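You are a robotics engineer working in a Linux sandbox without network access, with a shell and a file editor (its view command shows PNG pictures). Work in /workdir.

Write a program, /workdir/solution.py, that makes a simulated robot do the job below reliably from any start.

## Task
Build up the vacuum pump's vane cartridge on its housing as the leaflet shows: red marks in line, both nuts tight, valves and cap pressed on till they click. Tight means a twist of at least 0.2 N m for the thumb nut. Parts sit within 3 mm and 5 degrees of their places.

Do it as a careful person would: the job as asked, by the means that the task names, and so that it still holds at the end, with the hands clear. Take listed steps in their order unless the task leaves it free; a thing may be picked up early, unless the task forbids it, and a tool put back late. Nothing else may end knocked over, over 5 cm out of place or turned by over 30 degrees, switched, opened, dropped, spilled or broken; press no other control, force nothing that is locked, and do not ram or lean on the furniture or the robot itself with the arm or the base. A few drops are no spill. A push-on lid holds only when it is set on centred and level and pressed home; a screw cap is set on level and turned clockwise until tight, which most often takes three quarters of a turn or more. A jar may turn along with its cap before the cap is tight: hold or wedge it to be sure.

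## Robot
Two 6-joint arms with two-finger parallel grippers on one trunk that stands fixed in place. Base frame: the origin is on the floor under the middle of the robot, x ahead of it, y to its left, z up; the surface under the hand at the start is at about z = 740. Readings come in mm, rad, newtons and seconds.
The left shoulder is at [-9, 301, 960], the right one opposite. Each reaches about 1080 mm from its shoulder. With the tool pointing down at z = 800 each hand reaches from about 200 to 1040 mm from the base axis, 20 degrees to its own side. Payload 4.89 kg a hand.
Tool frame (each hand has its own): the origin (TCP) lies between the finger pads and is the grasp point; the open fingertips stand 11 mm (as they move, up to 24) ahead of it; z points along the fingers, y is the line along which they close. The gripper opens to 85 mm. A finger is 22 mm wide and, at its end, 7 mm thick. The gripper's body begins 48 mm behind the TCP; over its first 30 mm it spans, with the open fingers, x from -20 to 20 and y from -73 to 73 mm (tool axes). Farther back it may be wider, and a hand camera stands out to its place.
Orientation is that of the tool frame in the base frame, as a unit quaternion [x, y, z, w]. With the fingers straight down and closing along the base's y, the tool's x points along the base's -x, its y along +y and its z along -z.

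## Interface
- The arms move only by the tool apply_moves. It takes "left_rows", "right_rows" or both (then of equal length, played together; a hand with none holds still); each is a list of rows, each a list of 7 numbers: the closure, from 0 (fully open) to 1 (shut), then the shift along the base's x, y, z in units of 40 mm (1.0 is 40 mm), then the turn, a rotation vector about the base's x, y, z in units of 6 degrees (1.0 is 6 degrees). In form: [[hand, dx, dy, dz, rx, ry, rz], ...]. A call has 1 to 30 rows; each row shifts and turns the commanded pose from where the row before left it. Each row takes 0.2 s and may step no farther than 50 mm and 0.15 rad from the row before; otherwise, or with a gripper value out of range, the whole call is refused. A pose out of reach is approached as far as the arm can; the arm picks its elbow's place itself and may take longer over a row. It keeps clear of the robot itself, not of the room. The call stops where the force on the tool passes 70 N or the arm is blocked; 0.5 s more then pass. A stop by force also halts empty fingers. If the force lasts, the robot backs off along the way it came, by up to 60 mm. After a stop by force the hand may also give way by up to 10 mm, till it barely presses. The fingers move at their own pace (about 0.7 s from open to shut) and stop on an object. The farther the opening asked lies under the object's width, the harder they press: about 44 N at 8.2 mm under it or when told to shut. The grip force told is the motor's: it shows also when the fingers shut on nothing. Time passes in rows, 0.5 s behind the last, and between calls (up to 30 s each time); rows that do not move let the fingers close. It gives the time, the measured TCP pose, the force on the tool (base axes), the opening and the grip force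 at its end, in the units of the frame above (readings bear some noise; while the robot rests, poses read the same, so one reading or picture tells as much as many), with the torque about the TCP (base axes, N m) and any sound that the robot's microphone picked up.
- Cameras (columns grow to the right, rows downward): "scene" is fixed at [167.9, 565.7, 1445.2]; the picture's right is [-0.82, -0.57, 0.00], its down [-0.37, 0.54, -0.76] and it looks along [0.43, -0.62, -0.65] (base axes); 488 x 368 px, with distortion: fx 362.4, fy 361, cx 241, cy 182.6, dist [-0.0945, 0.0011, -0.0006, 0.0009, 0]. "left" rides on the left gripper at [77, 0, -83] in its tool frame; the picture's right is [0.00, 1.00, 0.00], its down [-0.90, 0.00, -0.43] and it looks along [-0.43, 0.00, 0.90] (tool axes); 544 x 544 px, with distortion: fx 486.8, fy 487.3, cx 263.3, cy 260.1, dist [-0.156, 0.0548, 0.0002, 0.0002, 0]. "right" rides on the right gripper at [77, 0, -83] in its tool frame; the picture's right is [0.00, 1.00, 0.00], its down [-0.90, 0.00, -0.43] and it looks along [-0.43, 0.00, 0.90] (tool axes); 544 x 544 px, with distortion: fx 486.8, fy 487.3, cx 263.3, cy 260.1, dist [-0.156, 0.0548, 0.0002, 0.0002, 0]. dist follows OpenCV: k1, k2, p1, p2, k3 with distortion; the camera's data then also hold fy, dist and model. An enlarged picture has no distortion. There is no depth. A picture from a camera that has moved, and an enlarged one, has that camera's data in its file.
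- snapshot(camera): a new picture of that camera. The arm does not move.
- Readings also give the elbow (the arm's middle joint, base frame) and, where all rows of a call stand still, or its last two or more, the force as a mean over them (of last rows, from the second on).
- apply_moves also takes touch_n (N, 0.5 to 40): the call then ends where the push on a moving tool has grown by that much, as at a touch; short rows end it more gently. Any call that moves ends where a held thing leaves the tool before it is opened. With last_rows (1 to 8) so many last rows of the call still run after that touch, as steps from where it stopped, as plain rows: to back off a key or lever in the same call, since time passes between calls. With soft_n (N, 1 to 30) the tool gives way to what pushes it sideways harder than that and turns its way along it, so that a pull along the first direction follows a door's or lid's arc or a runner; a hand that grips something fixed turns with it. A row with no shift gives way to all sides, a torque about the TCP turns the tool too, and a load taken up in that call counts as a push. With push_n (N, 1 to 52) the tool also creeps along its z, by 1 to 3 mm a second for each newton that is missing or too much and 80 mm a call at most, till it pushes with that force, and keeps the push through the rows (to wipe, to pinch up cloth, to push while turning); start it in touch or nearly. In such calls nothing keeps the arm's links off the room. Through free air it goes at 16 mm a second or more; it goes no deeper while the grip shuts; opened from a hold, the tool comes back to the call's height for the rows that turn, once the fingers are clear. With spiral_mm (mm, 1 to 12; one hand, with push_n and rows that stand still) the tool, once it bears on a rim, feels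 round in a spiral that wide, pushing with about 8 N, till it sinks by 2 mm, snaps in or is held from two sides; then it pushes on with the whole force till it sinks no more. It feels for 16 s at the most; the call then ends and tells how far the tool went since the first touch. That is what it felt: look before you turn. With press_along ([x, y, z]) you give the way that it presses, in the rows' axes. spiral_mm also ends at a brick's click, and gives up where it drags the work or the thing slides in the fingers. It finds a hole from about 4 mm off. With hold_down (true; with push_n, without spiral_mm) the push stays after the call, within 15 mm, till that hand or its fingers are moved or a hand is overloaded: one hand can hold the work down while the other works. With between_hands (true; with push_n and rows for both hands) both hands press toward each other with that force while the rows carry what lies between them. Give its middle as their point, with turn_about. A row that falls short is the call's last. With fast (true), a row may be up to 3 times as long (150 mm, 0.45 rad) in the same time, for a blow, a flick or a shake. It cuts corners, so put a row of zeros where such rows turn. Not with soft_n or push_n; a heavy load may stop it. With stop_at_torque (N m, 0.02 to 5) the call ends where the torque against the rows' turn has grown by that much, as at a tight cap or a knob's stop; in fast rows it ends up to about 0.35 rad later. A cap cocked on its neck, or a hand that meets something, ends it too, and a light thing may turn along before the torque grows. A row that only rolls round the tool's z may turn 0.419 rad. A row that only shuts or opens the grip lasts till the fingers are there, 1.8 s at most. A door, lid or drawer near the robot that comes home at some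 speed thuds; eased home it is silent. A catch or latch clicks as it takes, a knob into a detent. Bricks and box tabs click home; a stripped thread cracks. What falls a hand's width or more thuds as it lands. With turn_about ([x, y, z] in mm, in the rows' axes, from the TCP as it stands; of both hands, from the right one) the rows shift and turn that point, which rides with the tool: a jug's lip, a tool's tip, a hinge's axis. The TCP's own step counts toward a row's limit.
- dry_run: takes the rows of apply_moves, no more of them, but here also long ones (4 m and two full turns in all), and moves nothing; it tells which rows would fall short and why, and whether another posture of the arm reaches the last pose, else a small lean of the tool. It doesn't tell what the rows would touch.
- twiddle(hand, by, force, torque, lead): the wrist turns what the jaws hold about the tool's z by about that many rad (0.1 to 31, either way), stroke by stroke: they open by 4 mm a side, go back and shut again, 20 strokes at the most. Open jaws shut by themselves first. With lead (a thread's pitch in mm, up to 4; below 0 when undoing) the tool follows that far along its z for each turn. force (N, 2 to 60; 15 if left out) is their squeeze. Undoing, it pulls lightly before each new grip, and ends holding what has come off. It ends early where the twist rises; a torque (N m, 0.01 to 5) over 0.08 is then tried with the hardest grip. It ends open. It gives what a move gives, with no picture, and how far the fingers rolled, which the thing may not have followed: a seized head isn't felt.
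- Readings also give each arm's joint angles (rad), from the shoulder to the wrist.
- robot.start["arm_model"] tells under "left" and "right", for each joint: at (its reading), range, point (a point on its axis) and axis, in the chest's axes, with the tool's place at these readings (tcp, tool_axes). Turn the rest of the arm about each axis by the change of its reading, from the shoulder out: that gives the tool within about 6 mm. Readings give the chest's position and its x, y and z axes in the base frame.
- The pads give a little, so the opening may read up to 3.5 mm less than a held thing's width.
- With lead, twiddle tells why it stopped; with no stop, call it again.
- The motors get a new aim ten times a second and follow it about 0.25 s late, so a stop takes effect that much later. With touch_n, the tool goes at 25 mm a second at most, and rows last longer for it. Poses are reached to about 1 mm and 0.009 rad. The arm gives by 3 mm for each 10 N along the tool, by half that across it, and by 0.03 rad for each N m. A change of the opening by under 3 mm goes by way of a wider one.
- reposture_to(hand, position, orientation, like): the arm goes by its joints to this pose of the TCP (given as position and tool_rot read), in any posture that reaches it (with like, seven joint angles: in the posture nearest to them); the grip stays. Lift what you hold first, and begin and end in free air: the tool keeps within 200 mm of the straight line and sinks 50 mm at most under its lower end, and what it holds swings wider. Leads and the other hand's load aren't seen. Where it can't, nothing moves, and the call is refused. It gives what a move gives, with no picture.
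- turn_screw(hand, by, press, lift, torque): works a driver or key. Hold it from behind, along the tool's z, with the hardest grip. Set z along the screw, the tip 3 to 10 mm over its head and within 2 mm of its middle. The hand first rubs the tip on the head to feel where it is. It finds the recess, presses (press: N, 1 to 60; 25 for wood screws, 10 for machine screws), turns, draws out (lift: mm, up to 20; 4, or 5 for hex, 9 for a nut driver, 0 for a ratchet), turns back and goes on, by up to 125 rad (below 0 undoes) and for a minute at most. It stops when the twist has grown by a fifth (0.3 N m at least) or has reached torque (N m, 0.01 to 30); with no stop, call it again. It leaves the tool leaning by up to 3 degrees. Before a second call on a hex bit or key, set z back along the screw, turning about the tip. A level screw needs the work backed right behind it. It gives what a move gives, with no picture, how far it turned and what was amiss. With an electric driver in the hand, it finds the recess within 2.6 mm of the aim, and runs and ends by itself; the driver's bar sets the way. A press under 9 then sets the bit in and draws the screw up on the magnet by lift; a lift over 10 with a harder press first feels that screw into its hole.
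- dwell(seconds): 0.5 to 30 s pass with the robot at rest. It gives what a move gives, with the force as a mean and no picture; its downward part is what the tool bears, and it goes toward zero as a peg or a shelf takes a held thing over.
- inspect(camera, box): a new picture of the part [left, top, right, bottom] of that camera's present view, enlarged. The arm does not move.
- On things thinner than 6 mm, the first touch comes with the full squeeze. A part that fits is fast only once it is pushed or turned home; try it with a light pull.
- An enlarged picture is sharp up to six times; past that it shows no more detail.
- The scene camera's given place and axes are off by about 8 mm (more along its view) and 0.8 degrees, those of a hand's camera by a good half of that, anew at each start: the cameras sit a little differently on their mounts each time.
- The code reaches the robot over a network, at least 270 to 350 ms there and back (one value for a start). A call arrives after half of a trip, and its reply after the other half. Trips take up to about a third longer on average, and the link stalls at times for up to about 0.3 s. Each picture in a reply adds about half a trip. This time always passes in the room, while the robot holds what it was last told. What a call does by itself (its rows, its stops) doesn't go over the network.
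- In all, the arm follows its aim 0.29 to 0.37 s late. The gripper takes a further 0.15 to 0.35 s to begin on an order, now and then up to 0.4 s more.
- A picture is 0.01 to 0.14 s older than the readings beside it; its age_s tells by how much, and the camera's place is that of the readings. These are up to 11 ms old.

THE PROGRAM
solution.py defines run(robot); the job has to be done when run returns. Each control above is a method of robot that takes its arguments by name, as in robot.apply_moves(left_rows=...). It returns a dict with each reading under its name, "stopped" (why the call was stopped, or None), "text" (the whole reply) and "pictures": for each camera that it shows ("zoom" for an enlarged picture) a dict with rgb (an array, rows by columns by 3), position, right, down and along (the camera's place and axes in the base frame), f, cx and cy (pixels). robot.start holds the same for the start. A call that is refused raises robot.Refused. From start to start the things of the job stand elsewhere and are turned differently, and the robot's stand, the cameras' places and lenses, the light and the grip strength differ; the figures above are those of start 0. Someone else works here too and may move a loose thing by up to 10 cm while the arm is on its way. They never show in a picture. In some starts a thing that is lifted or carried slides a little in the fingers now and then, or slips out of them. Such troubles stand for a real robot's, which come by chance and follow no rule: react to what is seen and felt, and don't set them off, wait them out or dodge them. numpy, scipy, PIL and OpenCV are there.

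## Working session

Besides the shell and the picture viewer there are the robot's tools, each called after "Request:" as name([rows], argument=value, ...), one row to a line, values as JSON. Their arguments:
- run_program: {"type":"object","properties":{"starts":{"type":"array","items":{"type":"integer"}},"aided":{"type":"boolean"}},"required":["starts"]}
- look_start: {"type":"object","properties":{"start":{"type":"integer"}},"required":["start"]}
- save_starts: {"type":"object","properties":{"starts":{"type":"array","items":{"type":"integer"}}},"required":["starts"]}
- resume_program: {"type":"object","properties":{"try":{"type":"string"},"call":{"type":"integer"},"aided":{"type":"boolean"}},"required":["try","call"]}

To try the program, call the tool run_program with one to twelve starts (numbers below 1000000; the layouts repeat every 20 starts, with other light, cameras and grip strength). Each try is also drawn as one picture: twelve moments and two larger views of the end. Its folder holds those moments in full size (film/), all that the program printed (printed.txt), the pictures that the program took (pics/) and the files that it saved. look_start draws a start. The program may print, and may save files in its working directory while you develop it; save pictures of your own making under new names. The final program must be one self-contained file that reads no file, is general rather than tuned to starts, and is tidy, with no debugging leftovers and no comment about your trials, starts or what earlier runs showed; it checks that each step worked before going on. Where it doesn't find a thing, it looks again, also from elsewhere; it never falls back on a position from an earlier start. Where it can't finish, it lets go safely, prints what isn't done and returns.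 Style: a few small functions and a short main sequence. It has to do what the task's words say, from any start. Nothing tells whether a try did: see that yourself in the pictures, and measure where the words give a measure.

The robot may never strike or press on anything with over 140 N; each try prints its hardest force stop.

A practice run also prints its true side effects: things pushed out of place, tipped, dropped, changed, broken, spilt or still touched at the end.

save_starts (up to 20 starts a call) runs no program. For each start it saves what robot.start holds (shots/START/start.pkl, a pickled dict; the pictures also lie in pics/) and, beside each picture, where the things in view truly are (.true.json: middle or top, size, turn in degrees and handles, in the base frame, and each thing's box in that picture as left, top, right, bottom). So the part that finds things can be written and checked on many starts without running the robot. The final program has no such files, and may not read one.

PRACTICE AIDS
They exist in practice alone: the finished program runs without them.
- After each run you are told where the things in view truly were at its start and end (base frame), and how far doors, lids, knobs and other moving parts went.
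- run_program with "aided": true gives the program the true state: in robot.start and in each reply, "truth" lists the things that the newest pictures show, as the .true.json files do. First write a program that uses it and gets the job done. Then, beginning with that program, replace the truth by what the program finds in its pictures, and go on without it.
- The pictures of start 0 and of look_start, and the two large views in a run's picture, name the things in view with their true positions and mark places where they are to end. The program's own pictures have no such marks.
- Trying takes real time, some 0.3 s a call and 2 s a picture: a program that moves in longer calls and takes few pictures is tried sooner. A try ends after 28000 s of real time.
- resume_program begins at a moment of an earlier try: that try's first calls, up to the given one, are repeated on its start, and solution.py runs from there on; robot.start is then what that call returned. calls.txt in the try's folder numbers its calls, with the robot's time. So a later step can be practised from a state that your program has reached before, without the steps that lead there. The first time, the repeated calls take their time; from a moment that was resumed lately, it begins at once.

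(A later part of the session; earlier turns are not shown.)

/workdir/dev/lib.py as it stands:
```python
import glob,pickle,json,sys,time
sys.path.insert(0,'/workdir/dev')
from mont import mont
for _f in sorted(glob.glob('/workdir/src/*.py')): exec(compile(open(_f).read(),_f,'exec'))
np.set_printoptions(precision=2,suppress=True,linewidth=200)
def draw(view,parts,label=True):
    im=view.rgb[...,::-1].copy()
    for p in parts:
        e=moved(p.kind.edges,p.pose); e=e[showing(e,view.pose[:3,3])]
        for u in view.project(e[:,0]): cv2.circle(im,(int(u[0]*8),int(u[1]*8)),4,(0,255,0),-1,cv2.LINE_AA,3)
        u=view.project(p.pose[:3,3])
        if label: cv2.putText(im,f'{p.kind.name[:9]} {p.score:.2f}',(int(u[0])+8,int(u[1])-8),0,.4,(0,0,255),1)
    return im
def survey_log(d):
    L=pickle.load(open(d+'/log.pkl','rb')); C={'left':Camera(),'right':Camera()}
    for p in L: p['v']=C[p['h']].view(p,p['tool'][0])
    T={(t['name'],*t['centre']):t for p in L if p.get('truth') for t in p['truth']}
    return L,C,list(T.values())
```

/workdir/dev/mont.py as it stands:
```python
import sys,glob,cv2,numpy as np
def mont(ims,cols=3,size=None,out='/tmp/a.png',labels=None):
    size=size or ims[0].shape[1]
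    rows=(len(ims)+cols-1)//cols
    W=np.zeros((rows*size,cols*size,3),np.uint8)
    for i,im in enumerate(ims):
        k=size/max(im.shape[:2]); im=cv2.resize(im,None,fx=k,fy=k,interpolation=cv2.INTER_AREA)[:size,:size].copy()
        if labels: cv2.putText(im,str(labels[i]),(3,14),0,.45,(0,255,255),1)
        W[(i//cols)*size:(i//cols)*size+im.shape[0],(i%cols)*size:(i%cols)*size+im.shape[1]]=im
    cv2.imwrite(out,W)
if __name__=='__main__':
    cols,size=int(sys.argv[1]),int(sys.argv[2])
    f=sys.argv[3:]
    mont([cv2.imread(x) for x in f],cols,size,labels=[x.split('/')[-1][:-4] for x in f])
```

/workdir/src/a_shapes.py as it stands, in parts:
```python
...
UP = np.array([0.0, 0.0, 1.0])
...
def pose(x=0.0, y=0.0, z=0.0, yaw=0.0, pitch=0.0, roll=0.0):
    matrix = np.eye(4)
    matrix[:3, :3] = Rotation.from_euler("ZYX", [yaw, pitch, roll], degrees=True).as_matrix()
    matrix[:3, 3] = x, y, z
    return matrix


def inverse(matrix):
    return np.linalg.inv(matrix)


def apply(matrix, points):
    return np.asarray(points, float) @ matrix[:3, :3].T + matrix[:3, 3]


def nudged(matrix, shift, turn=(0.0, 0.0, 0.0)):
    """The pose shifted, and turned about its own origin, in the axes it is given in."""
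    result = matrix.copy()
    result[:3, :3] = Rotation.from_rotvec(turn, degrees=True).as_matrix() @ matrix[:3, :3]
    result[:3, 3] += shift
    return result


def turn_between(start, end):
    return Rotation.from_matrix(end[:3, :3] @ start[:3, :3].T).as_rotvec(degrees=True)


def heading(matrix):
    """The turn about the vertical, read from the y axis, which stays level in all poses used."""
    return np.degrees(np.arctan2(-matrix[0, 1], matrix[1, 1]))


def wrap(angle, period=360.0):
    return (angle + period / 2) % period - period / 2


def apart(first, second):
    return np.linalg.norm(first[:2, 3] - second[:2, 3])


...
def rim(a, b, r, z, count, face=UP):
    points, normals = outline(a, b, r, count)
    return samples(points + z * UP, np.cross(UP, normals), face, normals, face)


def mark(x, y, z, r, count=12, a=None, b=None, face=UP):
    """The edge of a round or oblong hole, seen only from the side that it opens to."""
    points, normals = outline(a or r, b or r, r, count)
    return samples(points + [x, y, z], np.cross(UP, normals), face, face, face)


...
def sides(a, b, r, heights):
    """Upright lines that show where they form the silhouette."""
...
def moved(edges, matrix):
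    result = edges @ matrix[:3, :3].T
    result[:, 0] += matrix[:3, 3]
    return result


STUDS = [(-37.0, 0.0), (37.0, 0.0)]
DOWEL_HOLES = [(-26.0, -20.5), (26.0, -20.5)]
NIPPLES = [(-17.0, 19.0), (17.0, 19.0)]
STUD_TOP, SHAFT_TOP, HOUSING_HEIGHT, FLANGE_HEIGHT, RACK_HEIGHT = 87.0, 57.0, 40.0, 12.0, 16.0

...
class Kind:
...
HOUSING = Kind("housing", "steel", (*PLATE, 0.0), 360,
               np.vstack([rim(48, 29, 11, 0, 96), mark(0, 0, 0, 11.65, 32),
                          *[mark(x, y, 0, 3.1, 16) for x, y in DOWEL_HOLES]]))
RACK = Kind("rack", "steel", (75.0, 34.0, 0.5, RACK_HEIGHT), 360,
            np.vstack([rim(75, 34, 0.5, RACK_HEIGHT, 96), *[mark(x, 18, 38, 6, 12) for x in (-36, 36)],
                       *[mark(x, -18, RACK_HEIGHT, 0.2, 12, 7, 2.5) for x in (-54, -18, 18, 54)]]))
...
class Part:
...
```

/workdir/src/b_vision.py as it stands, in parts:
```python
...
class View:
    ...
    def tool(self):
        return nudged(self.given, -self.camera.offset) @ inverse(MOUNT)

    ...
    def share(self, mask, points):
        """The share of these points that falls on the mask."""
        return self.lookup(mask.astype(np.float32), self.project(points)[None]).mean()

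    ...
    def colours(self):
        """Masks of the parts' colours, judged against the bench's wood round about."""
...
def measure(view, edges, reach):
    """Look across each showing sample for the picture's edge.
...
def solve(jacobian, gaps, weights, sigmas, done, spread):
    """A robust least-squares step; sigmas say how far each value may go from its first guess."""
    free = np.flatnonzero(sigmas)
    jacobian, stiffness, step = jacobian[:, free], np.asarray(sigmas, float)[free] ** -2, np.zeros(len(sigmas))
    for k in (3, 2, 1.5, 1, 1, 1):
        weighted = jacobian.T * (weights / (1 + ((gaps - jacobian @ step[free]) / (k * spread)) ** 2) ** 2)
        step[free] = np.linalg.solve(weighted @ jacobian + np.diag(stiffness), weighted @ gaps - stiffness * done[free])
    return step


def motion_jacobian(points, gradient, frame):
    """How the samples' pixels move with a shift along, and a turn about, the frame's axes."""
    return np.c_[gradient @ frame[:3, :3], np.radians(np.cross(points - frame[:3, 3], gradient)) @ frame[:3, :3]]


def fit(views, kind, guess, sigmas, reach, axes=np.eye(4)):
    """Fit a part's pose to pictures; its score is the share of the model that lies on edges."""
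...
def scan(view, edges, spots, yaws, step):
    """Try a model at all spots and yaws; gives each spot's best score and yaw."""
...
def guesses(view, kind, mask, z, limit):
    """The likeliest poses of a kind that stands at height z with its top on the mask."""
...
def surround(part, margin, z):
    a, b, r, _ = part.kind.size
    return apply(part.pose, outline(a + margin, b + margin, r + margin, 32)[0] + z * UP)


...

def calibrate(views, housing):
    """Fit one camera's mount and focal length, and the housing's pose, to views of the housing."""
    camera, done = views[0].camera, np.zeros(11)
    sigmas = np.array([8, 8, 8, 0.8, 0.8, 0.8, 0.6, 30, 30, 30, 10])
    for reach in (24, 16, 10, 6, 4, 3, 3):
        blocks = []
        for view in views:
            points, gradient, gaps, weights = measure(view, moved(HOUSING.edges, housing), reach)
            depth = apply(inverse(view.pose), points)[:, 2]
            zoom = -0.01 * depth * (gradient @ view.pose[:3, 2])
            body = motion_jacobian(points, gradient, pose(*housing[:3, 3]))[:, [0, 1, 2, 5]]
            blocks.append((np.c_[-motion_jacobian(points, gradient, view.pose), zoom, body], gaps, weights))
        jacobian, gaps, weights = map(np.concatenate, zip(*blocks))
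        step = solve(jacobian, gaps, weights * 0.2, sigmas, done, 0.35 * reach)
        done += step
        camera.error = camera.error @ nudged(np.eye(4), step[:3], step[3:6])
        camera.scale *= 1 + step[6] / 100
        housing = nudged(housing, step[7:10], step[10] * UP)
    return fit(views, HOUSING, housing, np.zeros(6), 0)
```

View /tmp/a.png

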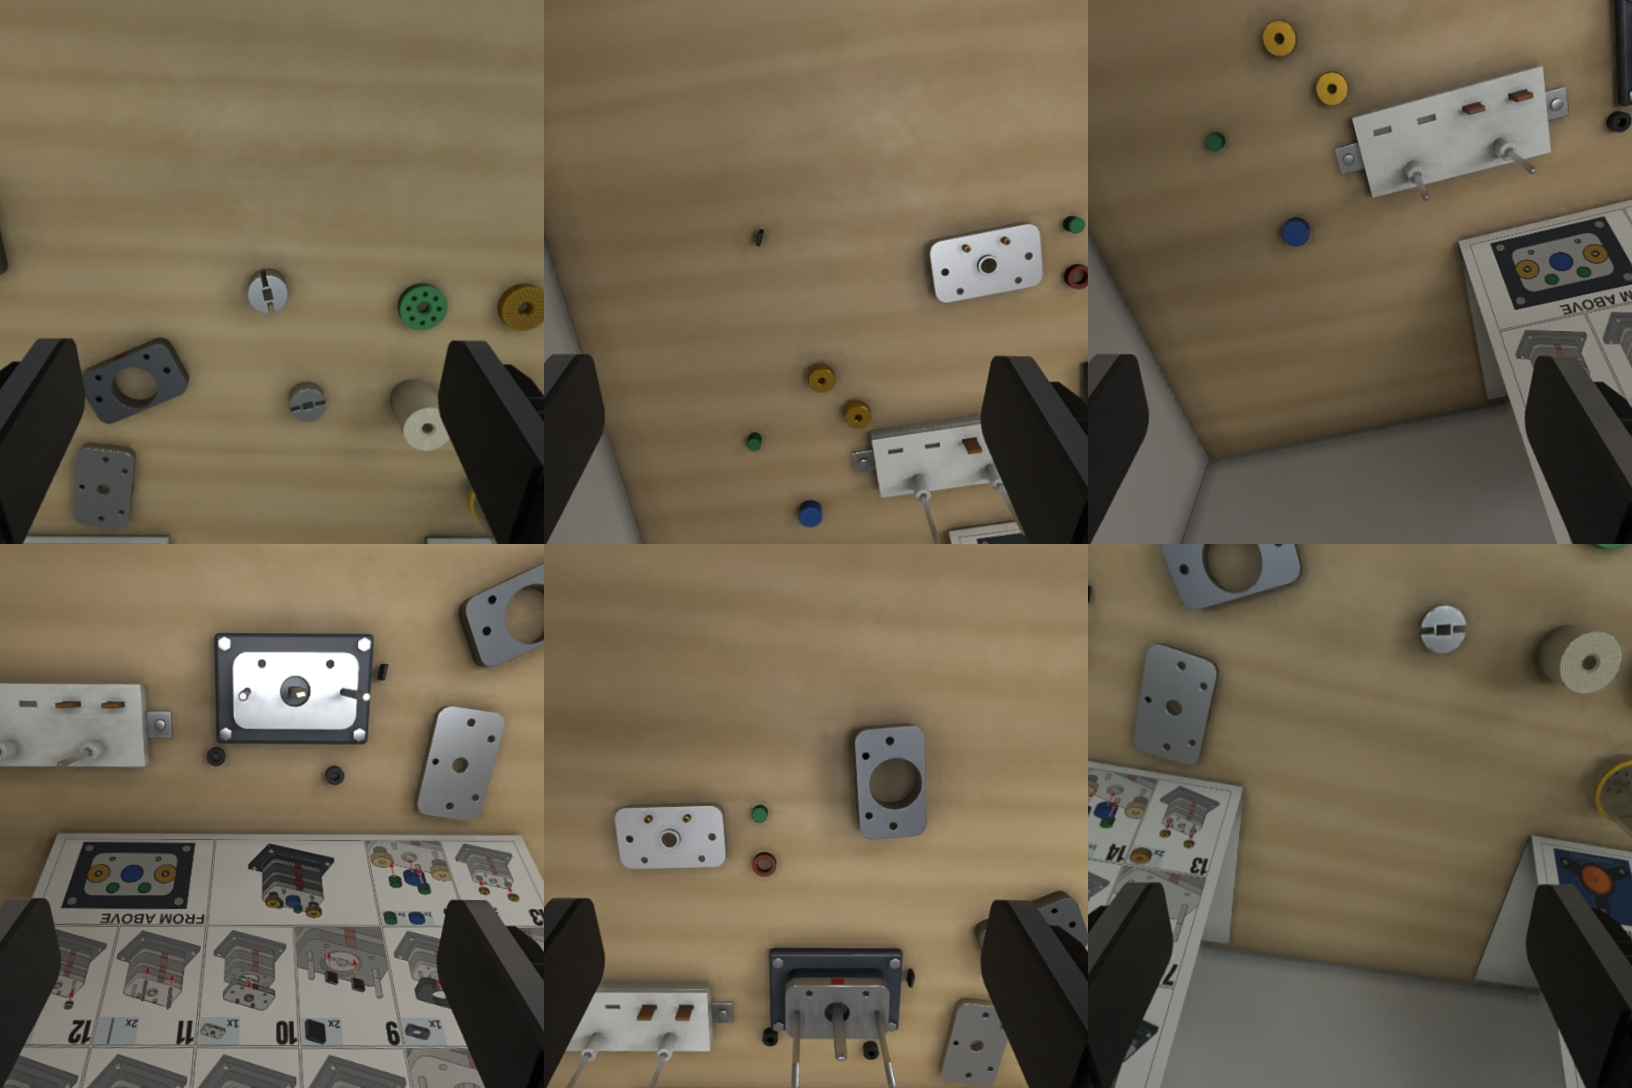

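View /tmp/b.png

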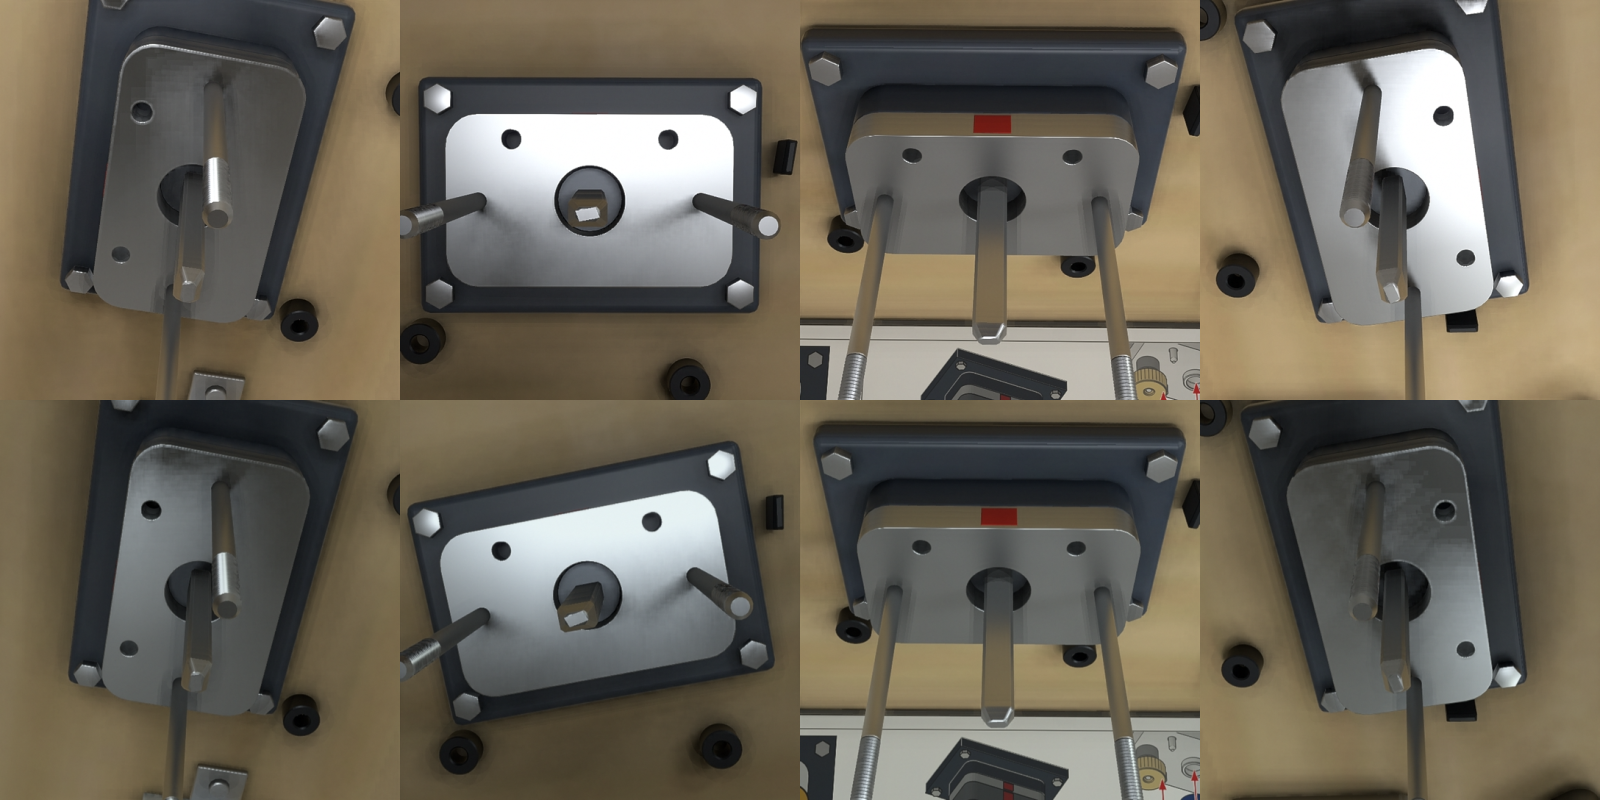

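```bash
cd /workdir; cat > /tmp/t.py <<'E'
exec(open('/workdir/dev/lib.py').read())
L,C,T=survey_log('runs/008_start13')
d=[t['centre'] for t in T if t['name']=='dowel pin']
H=pose(d[0][0]-48,max(x[1] for x in d)+164,780,-90)
V=[p['v'] for p in L if p['tag']=='calib' and p['h']=='right']
h=calibrate(V,H); print(h.pose[:3,3],heading(h.pose),h.score)
# sweep geometry
def sc(edges,reach=3):
    r=[measure(v,moved(edges,h.pose),reach) for v in V]
    return [round(float((w*np.exp(-(g/1)**2)).mean()),2) for _,_,g,w in r]
for z in (-28,-29,-30,-31):
  for a,b in ((64,44),(63.5,43.5),(63,43)):
    print(z,a,b,sc(rim(a,b,3,z,60)))
for z in (86,86.5,87,87.5,88):
  for r in (2.0,2.2,2.4):
    print('tip',z,r,sc(np.vstack([mark(x,y,z,r) for x,y in STUDS])))
for r in (2.8,3,3.2):
    print('stud',r,sc(np.vstack([moved(sides(r,r,r,np.linspace(5,80,16)),pose(x,y)) for x,y in STUDS])))
K=Kind('x','steel',HOUSING.size,360,np.vstack([HOUSING.edges,rim(64,44,3,-29,60),*[mark(x,y,87,2.2) for x,y in STUDS],*[moved(sides(3,3,3,np.linspace(5,80,16)),pose(x,y)) for x,y in STUDS]]))
mont([draw(v,[Part(K,h.pose)],False) for v in V],2,544)
E
python3 /tmp/t.py
```

```text
[715.96 -59.9  779.87] -90.2044126578801 0.6686267380613133
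-28 64 44 [0.31, 0.32, 0.47, 0.29]
-28 63.5 43.5 [0.09, 0.27, 0.35, 0.24]
-28 63 43 [0.03, 0.09, 0.18, 0.08]
-29 64 44 [0.26, 0.24, 0.26, 0.2]
-29 63.5 43.5 [0.02, 0.22, 0.23, 0.19]
-29 63 43 [0.05, 0.11, 0.13, 0.13]
-30 64 44 [0.07, 0.22, 0.27, 0.06]
-30 63.5 43.5 [0.04, 0.12, 0.06, 0.15]
-30 63 43 [0.06, 0.11, 0.21, 0.16]
-31 64 44 [0.03, 0.23, 0.03, 0.12]
-31 63.5 43.5 [0.03, 0.1, 0.21, 0.14]
-31 63 43 [0.06, 0.2, 0.14, 0.17]
tip 86 2.0 [0.1, 0.22, 0.0, 0.08]
tip 86 2.2 [0.1, 0.18, 0.0, 0.08]
tip 86 2.4 [0.13, 0.08, 0.0, 0.14]
tip 86.5 2.0 [0.13, 0.31, 0.0, 0.16]
tip 86.5 2.2 [0.18, 0.21, 0.0, 0.14]
tip 86.5 2.4 [0.13, 0.03, 0.0, 0.12]
tip 87 2.0 [0.29, 0.48, 0.0, 0.23]
tip 87 2.2 [0.15, 0.14, 0.0, 0.21]
tip 87 2.4 [0.07, 0.03, 0.0, 0.13]
tip 87.5 2.0 [0.21, 0.48, 0.0, 0.24]
tip 87.5 2.2 [0.21, 0.15, 0.0, 0.28]
tip 87.5 2.4 [0.09, 0.14, 0.0, 0.09]
tip 88 2.0 [0.12, 0.41, 0.0, 0.15]
tip 88 2.2 [0.09, 0.32, 0.0, 0.12]
tip 88 2.4 [0.18, 0.14, 0.0, 0.19]
stud 2.8 [0.42, 0.69, 0.39, 0.66]
stud 3 [0.28, 0.55, 0.36, 0.5]
stud 3.2 [0.12, 0.17, 0.26, 0.12]
```

View /tmp/a.png

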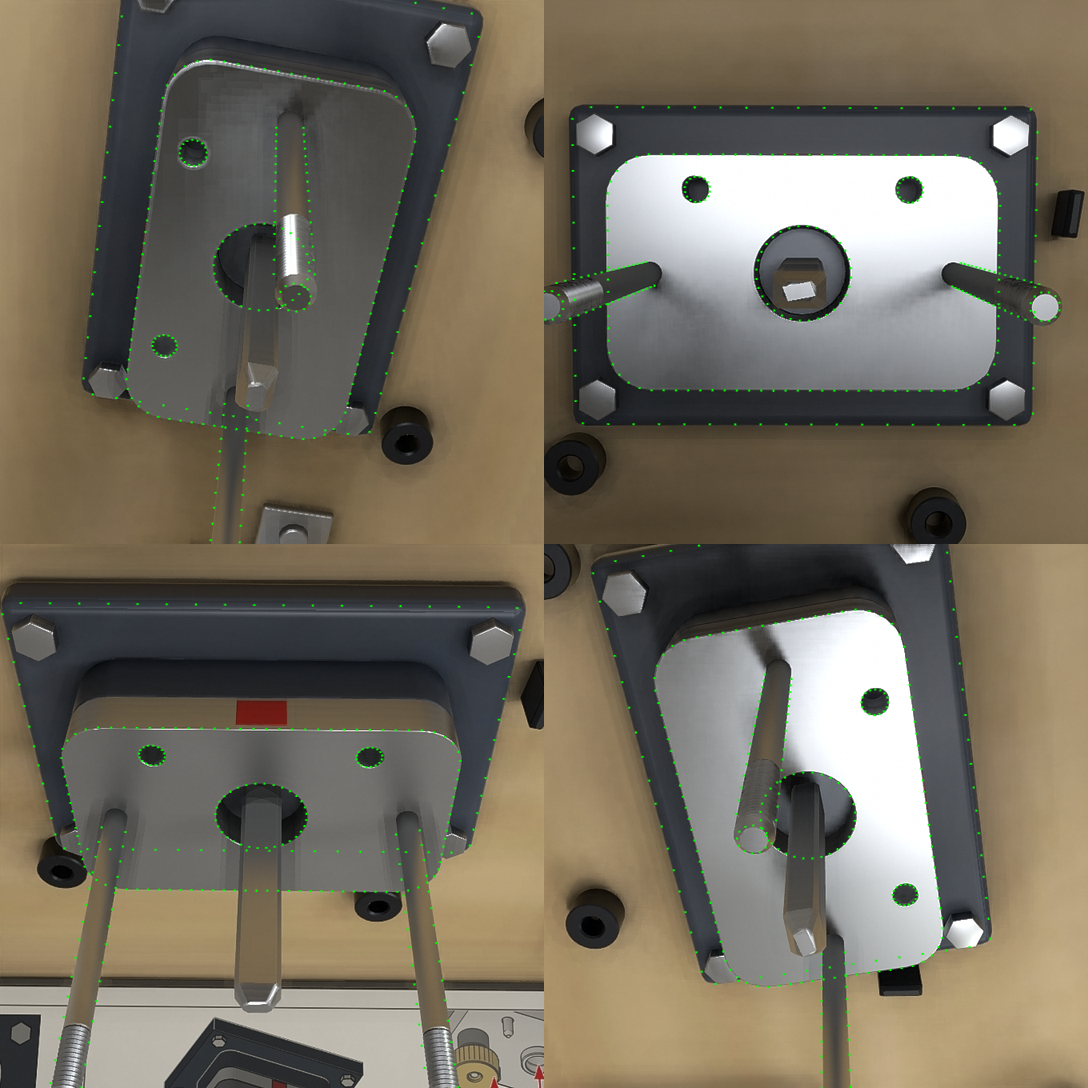

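```bash
cd /workdir; python3 - <<'E'
import re
p='src/a_shapes.py'; s=open(p).read()
s=s.replace('''               np.vstack([rim(48, 29, 11, 0, 96), mark(0, 0, 0, 11.65, 32),
                          *[mark(x, y, 0, 3.1, 16) for x, y in DOWEL_HOLES]]))''',
'''               np.vstack([rim(48, 29, 11, 0, 96), mark(0, 0, 0, 11.65, 32),
                          *[mark(x, y, 0, 3.1, 16) for x, y in DOWEL_HOLES],
                          *[mark(x, y, STUD_TOP, 2.0) for x, y in STUDS],
                          *[moved(sides(2.85, 2.85, 2.85, np.linspace(5, 80, 12)), pose(x, y)) for x, y in STUDS]]))''')
s=s.replace("STUD_TOP, SHAFT_TOP, HOUSING_HEIGHT, FLANGE_HEIGHT, RACK_HEIGHT = 87.0,","STUD_TOP, SHAFT_TOP, HOUSING_HEIGHT, FLANGE_HEIGHT, RACK_HEIGHT = 87.2,")
open(p,'w').write(s)
p='src/b_vision.py'; s=open(p).read()
i=s.index('def calibrate(')
s=s[:i]+'''def refind(view, kind, guess, radius, turn=0.0):
    """Find a part again that stands within some way of a guess."""
    step = np.clip(kind.size[1] / 12, 0.7, 1.5)
    span = np.arange(-radius, radius + step, step)
    spots = guess[:3, 3] + np.array([(x, y, 0) for x in span for y in span])
    scores, yaws = scan(view, kind.edges, spots, heading(guess) + np.arange(-turn, turn + 1, 2.0), step)
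    start = pose(*spots[scores.argmax()], yaw=yaws[scores.argmax()])
    return fit([view], kind, start, (3, 3, 0, 0, 0, 5 if kind.period else 0), 1.5 * step)


def housings(view, bench):
    """What may be the housing: a steel plate of its pattern on a dark flange."""
    found = []
    dark = view.colours["black"] | view.colours["blue"]
    wide = cv2.morphologyEx(np.uint8(dark), cv2.MORPH_OPEN, np.ones((5, 5)))
    near = cv2.distanceTransform(1 - wide, cv2.DIST_L2, 3) < 40
    for guess in guesses(view, HOUSING, view.colours["steel"] & near, bench + HOUSING_HEIGHT, 4):
        part = max((fit([view], HOUSING, guess @ pose(yaw=yaw), (4, 4, 8, 0, 0, 10), 4) for yaw in (0, 180)),
                   key=lambda part: part.score)
        part.score *= view.share(dark, surround(part, 10, FLANGE_HEIGHT - HOUSING_HEIGHT)) ** 0.5
        found.append(part)
    return found


def calibrate(views, housing):
    """Fit one camera's mount and focal length, and the housing's pose, to views of the housing."""
    camera, done = views[0].camera, np.zeros(11)
    sigmas = np.array([8, 8, 8, 0.8, 0.8, 0.8, 0.6, 30, 30, 30, 10])
    seen = [fit([view], HOUSING, refind(view, HOUSING, housing, 18, 2).pose, (5, 5, 8, 1, 1, 2), 3).pose
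            for view in views]
    for reach in (12, 8, 5, 4, 3, 3):
        blocks = []
        for view, own in zip(views, seen):
            points, gradient, gaps, weights = measure(view, moved(HOUSING.edges, own), reach)
            gaps += (gradient * (points - apply(housing @ inverse(own), points))).sum(1)
            depth = apply(inverse(view.pose), points)[:, 2]
            zoom = -0.01 * depth * (gradient @ view.pose[:3, 2])
            body = motion_jacobian(points, gradient, pose(*housing[:3, 3]))[:, [0, 1, 2, 5]]
            blocks.append((np.c_[-motion_jacobian(points, gradient, view.pose), zoom, body], gaps, weights))
        jacobian, gaps, weights = map(np.concatenate, zip(*blocks))
        step = solve(jacobian, gaps, weights * 0.2, sigmas, done, 0.35 * reach)
        done += step
        camera.error = camera.error @ nudged(np.eye(4), step[:3], step[3:6])
        camera.scale *= 1 + step[6] / 100
        housing = nudged(housing, step[7:10], step[10] * UP)
        seen = [housing] * len(views)
    return fit(views, HOUSING, housing, np.zeros(6), 0)
'''
s=s.replace('''    for k in (3, 2, 1.5, 1, 1, 1):
        weighted''','''    for k in (30, 8, 3, 2, 1.5, 1, 1, 1)[0 if wide else 2:]:
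        weighted''') if 0 else s
open(p,'w').write(s)
E
cat > dev/t_house.py <<'E'
exec(open('/workdir/dev/lib.py').read())
import multiprocessing as mp
def one(d):
    L,C,T=survey_log(d)
    dd=[t['centre'] for t in T if t['name']=='dowel pin']
    H=pose(dd[0][0]-48,max(x[1] for x in dd)+164,780,-90)
    t=time.time()
    c=sorted([h for p in L if p['tag']=='survey' for h in housings(p['v'],740)],key=lambda p:-p.score)
    t=time.time()-t
    s=f"{d[-7:]} t={t:.1f} "+' '.join(f"{p.score:.2f}{'T' if apart(p.pose,H)<15 and abs(wrap(heading(p.pose)+90))<5 else 'F'}" for p in c[:4])+f" err {c[0].pose[:3,3]-H[:3,3]}"
    for hand in ('right','left'):
        V=[p['v'] for p in L if p['tag']=='calib' and p['h']==hand]
        h=calibrate(V,c[0].pose)
        s+=f" |{h.pose[:3,3]-H[:3,3]} {heading(h.pose)+90:.2f} {h.score:.2f} f{C[hand].scale:.3f}"
    return s
with mp.Pool(2) as P:
    for s in P.map(one,sorted(glob.glob('runs/00[78]_*'))): print(s)
E
time python3 dev/t_house.py
```

```text
_start1 t=7.8 0.58T 0.21F 0.18F 0.11F err [ 0.31 -1.21 -6.04] |[-0.11 -0.14 -0.3 ] -0.53 0.66 f1.000 |[-0.28  0.04 -0.29] 0.09 0.71 f0.999
_start2 t=5.4 0.62T 0.19F 0.13F 0.13F err [-0.46  1.86 -9.38] |[-0.43  0.27 -0.5 ] 0.45 0.65 f0.999 |[-0.26  0.05  0.07] 0.11 0.68 f0.999
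_start3 t=5.5 0.54T 0.23T 0.16F 0.15F err [3.35 5.85 4.41] |[ 0.03  0.14 -1.31] 0.03 0.62 f1.002 |[-0.1   0.32 -0.12] 0.19 0.67 f1.002
_start4 t=5.4 0.55T 0.19F 0.19F 0.14F err [ 3.52 -4.14 -3.71] |[-0.09  0.2  -0.17] 0.21 0.62 f0.999 |[-0.2   0.07 -0.8 ] 0.43 0.70 f1.000
start10 t=6.6 0.48T 0.13F 0.13F 0.11F err [-2.92 -1.14 12.01] |[ 0.04 -0.   -0.3 ] -0.04 0.65 f1.001 |[ 1.6  -1.94 -0.91] 0.05 0.20 f1.002
start11 t=6.0 0.60T 0.31T 0.24F 0.16F err [-5.58 -1.45 -2.73] |[-0.11 -0.16 -0.79] -0.20 0.63 f0.999 |[-0.21 -0.19 -0.55] -0.37 0.67 f0.999
start12 t=4.1 0.45T 0.17F 0.17F 0.16T err [-1.06  2.55  8.45] |[-0.1   0.53 -0.1 ] 0.31 0.66 f1.002 |[-0.15  0.44  0.48] 0.65 0.66 f1.001
start13 t=5.4 0.60T 0.13F 0.12F 0.11F err [-2.67 -4.57 11.38] |[-0.03  0.12 -0.24] -0.66 0.64 f1.000 |[ 0.23 -0.18 -0.43] -0.03 0.71 f1.000
start14 t=6.2 0.52T 0.51T 0.19F 0.18T err [0.82 3.65 3.5 ] |[-0.01  0.22 -0.27] -0.14 0.66 f0.999 |[-0.05  0.25 -0.58] -0.28 0.69 f0.999
start15 t=4.8 0.54T 0.20T 0.18F 0.15F err [-3.3   0.53 -3.27] |[-0.13  0.49 -0.2 ] 0.18 0.67 f0.998 |[-0.1   0.29 -0.55] 0.34 0.70 f1.000
start16 t=6.7 0.47T 0.18T 0.15F 0.12F err [ 0.41  2.41 -8.41] |[-0.02  0.09 -1.24] -0.11 0.72 f0.999 |[ 0.22 -0.08 -0.05] -0.29 0.68 f0.998
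_start5 t=5.7 0.59T 0.21F 0.18F 0.16F err [-0.85 -2.41  1.64] |[ 0.12  0.5  -0.07] 0.15 0.70 f0.999 |[ 0.06  0.3  -0.39] -0.12 0.70 f1.001
_start6 t=6.4 0.59T 0.22F 0.21F 0.15F err [-1.49  0.35  3.84] |[ 0.14  0.14 -0.14] 0.02 0.65 f0.999 |[ 0.34  0.29 -0.34] -0.08 0.70 f1.000
_start7 t=7.4 0.60T 0.54T 0.38T 0.23F err [-2.42  1.24 -1.77] |[-0.11  0.38 -0.1 ] -0.37 0.66 f0.999 |[-0.07  0.25 -0.44] 0.22 0.70 f1.000
_start8 t=6.5 0.54T 0.16F 0.12F 0.10F err [-1.53  0.92  4.21] |[-0.32 -0.1  -0.68] -0.20 0.66 f1.000 |[-0.11  0.07  0.23] -0.24 0.70 f1.001
_start9 t=6.2 0.63T 0.22F 0.15F 0.12F err [-2.42 -2.9   2.62] |[ 0.09  0.23 -0.32] 0.13 0.68 f0.998 |[ 0.07  0.33 -0.39] 0.13 0.65 f1.000
real	1m20.990s
user	2m34.878s
sys	0m4.268s
```

```bash
cd /workdir; cat > /tmp/t.py <<'E'
exec(open('/workdir/dev/lib.py').read())
for d in ['runs/007_start1','runs/008_start13','runs/008_start12','runs/008_start10']:
  L,C,T=survey_log(d)
  for h in ('right','left'):
    print(d,h,C[h].offset)
    for p in L:
      if p['h']!=h: continue
      t=np.eye(4); t[:3,:3]=Rotation.from_quat(p['tool'][1]).as_matrix()
      print('   ',p['tag'],turn_between(t,p['v'].tool), p['v'].tool[:3,3]-p['tool'][0], p.get('age_s'))
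E
python3 /tmp/t.py | head -64
```

```text
runs/007_start1 right [-0.68  0.79 -0.35]
    survey [-0.1   0.11 -0.04] [-0.1   0.03 -0.36] 0.138
    survey [ 0.03 -0.06 -0.03] [-0.14  0.21 -0.25] 0.116
    survey [ 0.05 -0.04 -0.08] [ 0.26 -0.61 -0.02] 0.113
    survey [-0.03  0.1   0.05] [0.02 0.42 0.02] 0.135
    calib [ 0.04 -0.05  0.04] [-0.02  0.03  0.04] 0.125
    calib [-0.05  0.07  0.  ] [ 0.14 -0.66  0.05] 0.118
    calib [-0.03  0.01 -0.04] [ 0.03 -0.03  0.14] 0.107
    calib [-0.06 -0.02 -0.06] [-0.22 -0.29 -0.3 ] 0.113
runs/007_start1 left [0.89 0.7  0.45]
    survey [-0.03  0.2   0.03] [ 0.1  -0.1   0.19] 0.115
    survey [ 0.03 -0.08 -0.02] [ 0.4   0.47 -0.22] 0.136
    calib [-0.05 -0.1  -0.05] [-0.56 -0.05 -0.01] 0.117
    calib [ 0.02  0.05 -0.1 ] [-0.15  0.05  0.01] 0.118
    calib [ 0.08  0.03 -0.05] [ 0.45 -0.18  0.1 ] 0.109
    calib [-0.01  0.02 -0.02] [-0.1   0.19 -0.11] 0.132
runs/008_start13 right [ 0.32 -1.04 -0.26]
    survey [ 0.03 -0.01 -0.02] [ 0.15 -0.1  -0.03] 0.021
    survey [ 0.04 -0.13  0.01] [ 0.03  0.13 -0.37] 0.022
    survey [-0.02  0.18  0.  ] [-0.18 -0.37 -0.12] 0.04
    survey [-0.09  0.05 -0.02] [ 0.15 -0.04  0.  ] 0.034
    calib [-0.   -0.16  0.04] [-0.13 -0.22  0.  ] 0.021
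    calib [-0.08  0.05 -0.02] [-0.03  0.04 -0.  ] 0.027
    calib [-0.16  0.08  0.04] [0.18 0.42 0.02] 0.039
    calib [-0.05 -0.03 -0.01] [-0.34  0.17  0.07] 0.019
runs/008_start13 left [-0.97 -0.05  0.52]
    survey [0.13 0.09 0.02] [-0.05 -0.2  -0.06] 0.038
    survey [-0.06 -0.15  0.01] [-0.06 -0.01  0.3 ] 0.022
    calib [ 0.   -0.13  0.13] [ 0.05 -0.3   0.04] 0.038
    calib [-0.04  0.08  0.01] [ 0.24  0.03 -0.29] 0.038
    calib [ 0.14 -0.12  0.  ] [-0.05  0.01  0.31] 0.033
    calib [-0.03 -0.03  0.01] [ 0.17  0.17 -0.04] 0.026
runs/008_start12 right [-0.11  1.01 -0.63]
    survey [ 0.09  0.05 -0.02] [-0.26  0.42  0.1 ] 0.108
    survey [0.07 0.09 0.01] [ 0.37 -0.02  0.06] 0.109
    survey [ 0.1   0.11 -0.12] [-0.34  0.07  0.14] 0.098
    survey [ 0.01  0.01 -0.03] [ 0.03 -0.24 -0.28] 0.095
    calib [ 0.04  0.02 -0.03] [-0.03 -0.21 -0.42] 0.092
    calib [-0.02  0.11 -0.07] [-0.29 -0.13 -0.06] 0.121
    calib [-0.04  0.1  -0.04] [0.09 0.02 0.66] 0.103
    calib [ 0.04 -0.02 -0.12] [ 0.11  0.46 -0.11] 0.091
runs/008_start12 left [1.21 0.19 0.21]
    survey [ 0.32  0.05 -0.09] [ 0.16 -0.29  0.05] 0.101
    survey [-0.02  0.06 -0.01] [ 0.14 -0.01  0.33] 0.117
    calib [-0.02 -0.06  0.09] [-0.14  0.01 -0.49] 0.118
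    calib [ 0.04  0.06 -0.05] [-0.31  0.03  0.23] 0.118
    calib [ 0.11  0.04 -0.09] [ 0.15 -0.14 -0.05] 0.103
    calib [ 0.06  0.12 -0.14] [-0.24  0.5  -0.15] 0.09
runs/008_start10 right [ 1.28  0.31 -0.32]
    survey [-0.09 -0.2  -0.01] [ 0.01 -0.26  0.37] 0.084
    survey [ 0.02 -0.21 -0.08] [-0.34 -0.02 -0.19] 0.103
    survey [ 0.14 -0.04 -0.05] [ 0.4  -0.68  0.02] 0.079
    survey [-0.05  0.05 -0.08] [ 0.04  0.02 -0.06] 0.076
    calib [ 0.04 -0.16  0.01] [-0.17 -0.1   0.25] 0.091
    calib [-0.12 -0.1  -0.09] [ 0.03  0.12 -0.01] 0.103
    calib [-0.07  0.01 -0.08] [-0.01  0.25  0.01] 0.088
    calib [-0.13 -0.09 -0.14] [-0.1   0.18 -0.07] 0.1
runs/008_start10 left [ 0.4  -1.14  0.71]
    survey [0.09 0.01 0.  ] [ 0.62 -0.18  0.31] 0.087
    survey [-0.07 -0.25 -0.15] [-0.56  0.07 -0.44] 0.069
    calib [-0.01 -0.13  0.07] [-0.13 -0.07  0.07] 0.086
    calib [-0.1  -0.06 -0.18] [-0.08  0.23  0.21] 0.097
    calib [ 0.07  0.03 -0.11] [ 0.14 -0.48 -0.07] 0.093
    calib [ 0.   -0.05 -0.12] [ 0.08  0.08 -0.41] 0.071
```

```bash
cd /workdir; cat > /tmp/t.py <<'E'
exec(open('/workdir/dev/lib.py').read())
for d in ['runs/007_start1','runs/008_start13','runs/008_start12','runs/008_start16']:
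  L,C,T=survey_log(d)
  dd=[t['centre'] for t in T if t['name']=='dowel pin']
  H=pose(dd[0][0]-48,max(x[1] for x in dd)+164,780,-90)
  for hand in ('right','left'):
    V=[p['v'] for p in L if p['tag']=='calib' and p['h']==hand]
    h=calibrate(V,H)
    print(d,hand,h.pose[:3,3]-H[:3,3],round(heading(h.pose)+90,2),C[hand].error[:3,3],turn_between(np.eye(4),C[hand].error))
    for v in V:
        f=fit([v],HOUSING,h.pose,(2,2,2,1,1,1),1,v.pose)
        print('    ',v.pose[:3,:3].T@(f.pose[:3,3]-h.pose[:3,3]),v.pose[:3,:3].T@turn_between(h.pose,f.pose),round(f.score,2))
E
python3 /tmp/t.py
```

```text
runs/007_start1 right [-0.11 -0.14 -0.3 ] -0.53 [-0.37 -1.61 -6.47] [-0.13 -0.02  0.25]
     [ 0.02 -0.02 -0.25] [-0.03 -0.02 -0.01] 0.7
     [-0.39 -0.08  0.54] [ 0.09 -0.25 -0.1 ] 0.82
     [ 0.06  0.02 -0.61] [0.11 0.14 0.04] 0.75
     [0.01 0.04 0.75] [-0.05  0.02 -0.07] 0.72
runs/007_start1 left [-0.28  0.04 -0.29] 0.09 [-0.58 -2.16 -8.98] [0.08 0.22 0.35]
     [ 0.02 -0.05 -0.15] [-0.07  0.01  0.02] 0.76
     [ 0.02 -0.03  0.25] [ 0.06  0.04 -0.01] 0.77
     [-0.11  0.02 -0.39] [ 0.12  0.01 -0.06] 0.75
     [ 0.03  0.05 -0.08] [-0.05 -0.01 -0.05] 0.71
runs/008_start13 right [-0.03  0.12 -0.24] -0.66 [ 4.43  1.98 10.  ] [ 0.43 -0.3   0.32]
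     [-0.02  0.03 -0.11] [-0.04 -0.02  0.07] 0.7
     [-0.45 -0.07  0.8 ] [ 0.07 -0.48 -0.05] 0.73
     [ 0.13  0.02 -0.49] [0.13 0.11 0.07] 0.77
     [-0.04 -0.04  0.35] [-0.01 -0.03 -0.11] 0.71
runs/008_start13 left [ 0.23 -0.18 -0.43] -0.03 [-0.05  3.37  3.06] [ 0.12  0.11 -0.27]
     [0.04 0.01 0.08] [-0.03  0.09  0.08] 0.74
     [-0.04 -0.02  0.49] [ 0.   -0.12  0.01] 0.74
     [ 0.01  0.03 -0.64] [0.11 0.   0.  ] 0.76
     [-0.04 -0.    0.14] [ 0.01 -0.06 -0.06] 0.7
runs/008_start12 right [-0.1   0.53 -0.1 ] 0.3 [-0.91 -1.72  4.73] [ 0.05 -0.15 -0.2 ]
     [-0.    0.1  -0.39] [0.01 0.04 0.07] 0.68
     [ 0.08 -0.06  0.35] [0.02 0.03 0.05] 0.78
     [-0.08 -0.02 -0.64] [ 0.16 -0.08 -0.07] 0.65
     [-0.02  0.    0.18] [-0.09 -0.03 -0.02] 0.71
runs/008_start12 left [-0.15  0.44  0.48] 0.65 [-1.99 -2.47 -0.51] [ 0.25  0.1  -0.56]
     [ 0.05  0.04 -0.11] [0.   0.09 0.01] 0.74
     [ 0.03 -0.1  -0.03] [0.05 0.05 0.07] 0.76
     [-0.24 -0.02 -0.36] [ 0.12 -0.16 -0.15] 0.68
     [0.02 0.11 0.08] [-0.1  -0.01 -0.02] 0.7
runs/008_start16 right [-0.02  0.09 -1.24] -0.11 [-0.48  2.24 -9.46] [ 0.22 -0.32  0.07]
     [-0.04 -0.03 -0.34] [0.02 0.06 0.13] 0.74
     [-0.    0.07  0.22] [-0.05 -0.06  0.04] 0.8
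     [ 0.03  0.03 -0.17] [ 0.   -0.01  0.02] 0.72
     [ 0.   -0.14  0.5 ] [ 0.04  0.   -0.02] 0.78
runs/008_start16 left [ 0.22 -0.08 -0.05] -0.29 [-0.3  -0.37 -7.54] [-0.11 -0.18  0.48]
     [-0.05 -0.12  0.07] [-0.03  0.07  0.06] 0.75
     [0.06 0.11 0.43] [-0.02  0.    0.05] 0.78
     [ 0.02  0.04 -0.7 ] [0.15 0.04 0.04] 0.77
     [-0.04 -0.14  0.49] [ 0.04 -0.11 -0.07] 0.73
```

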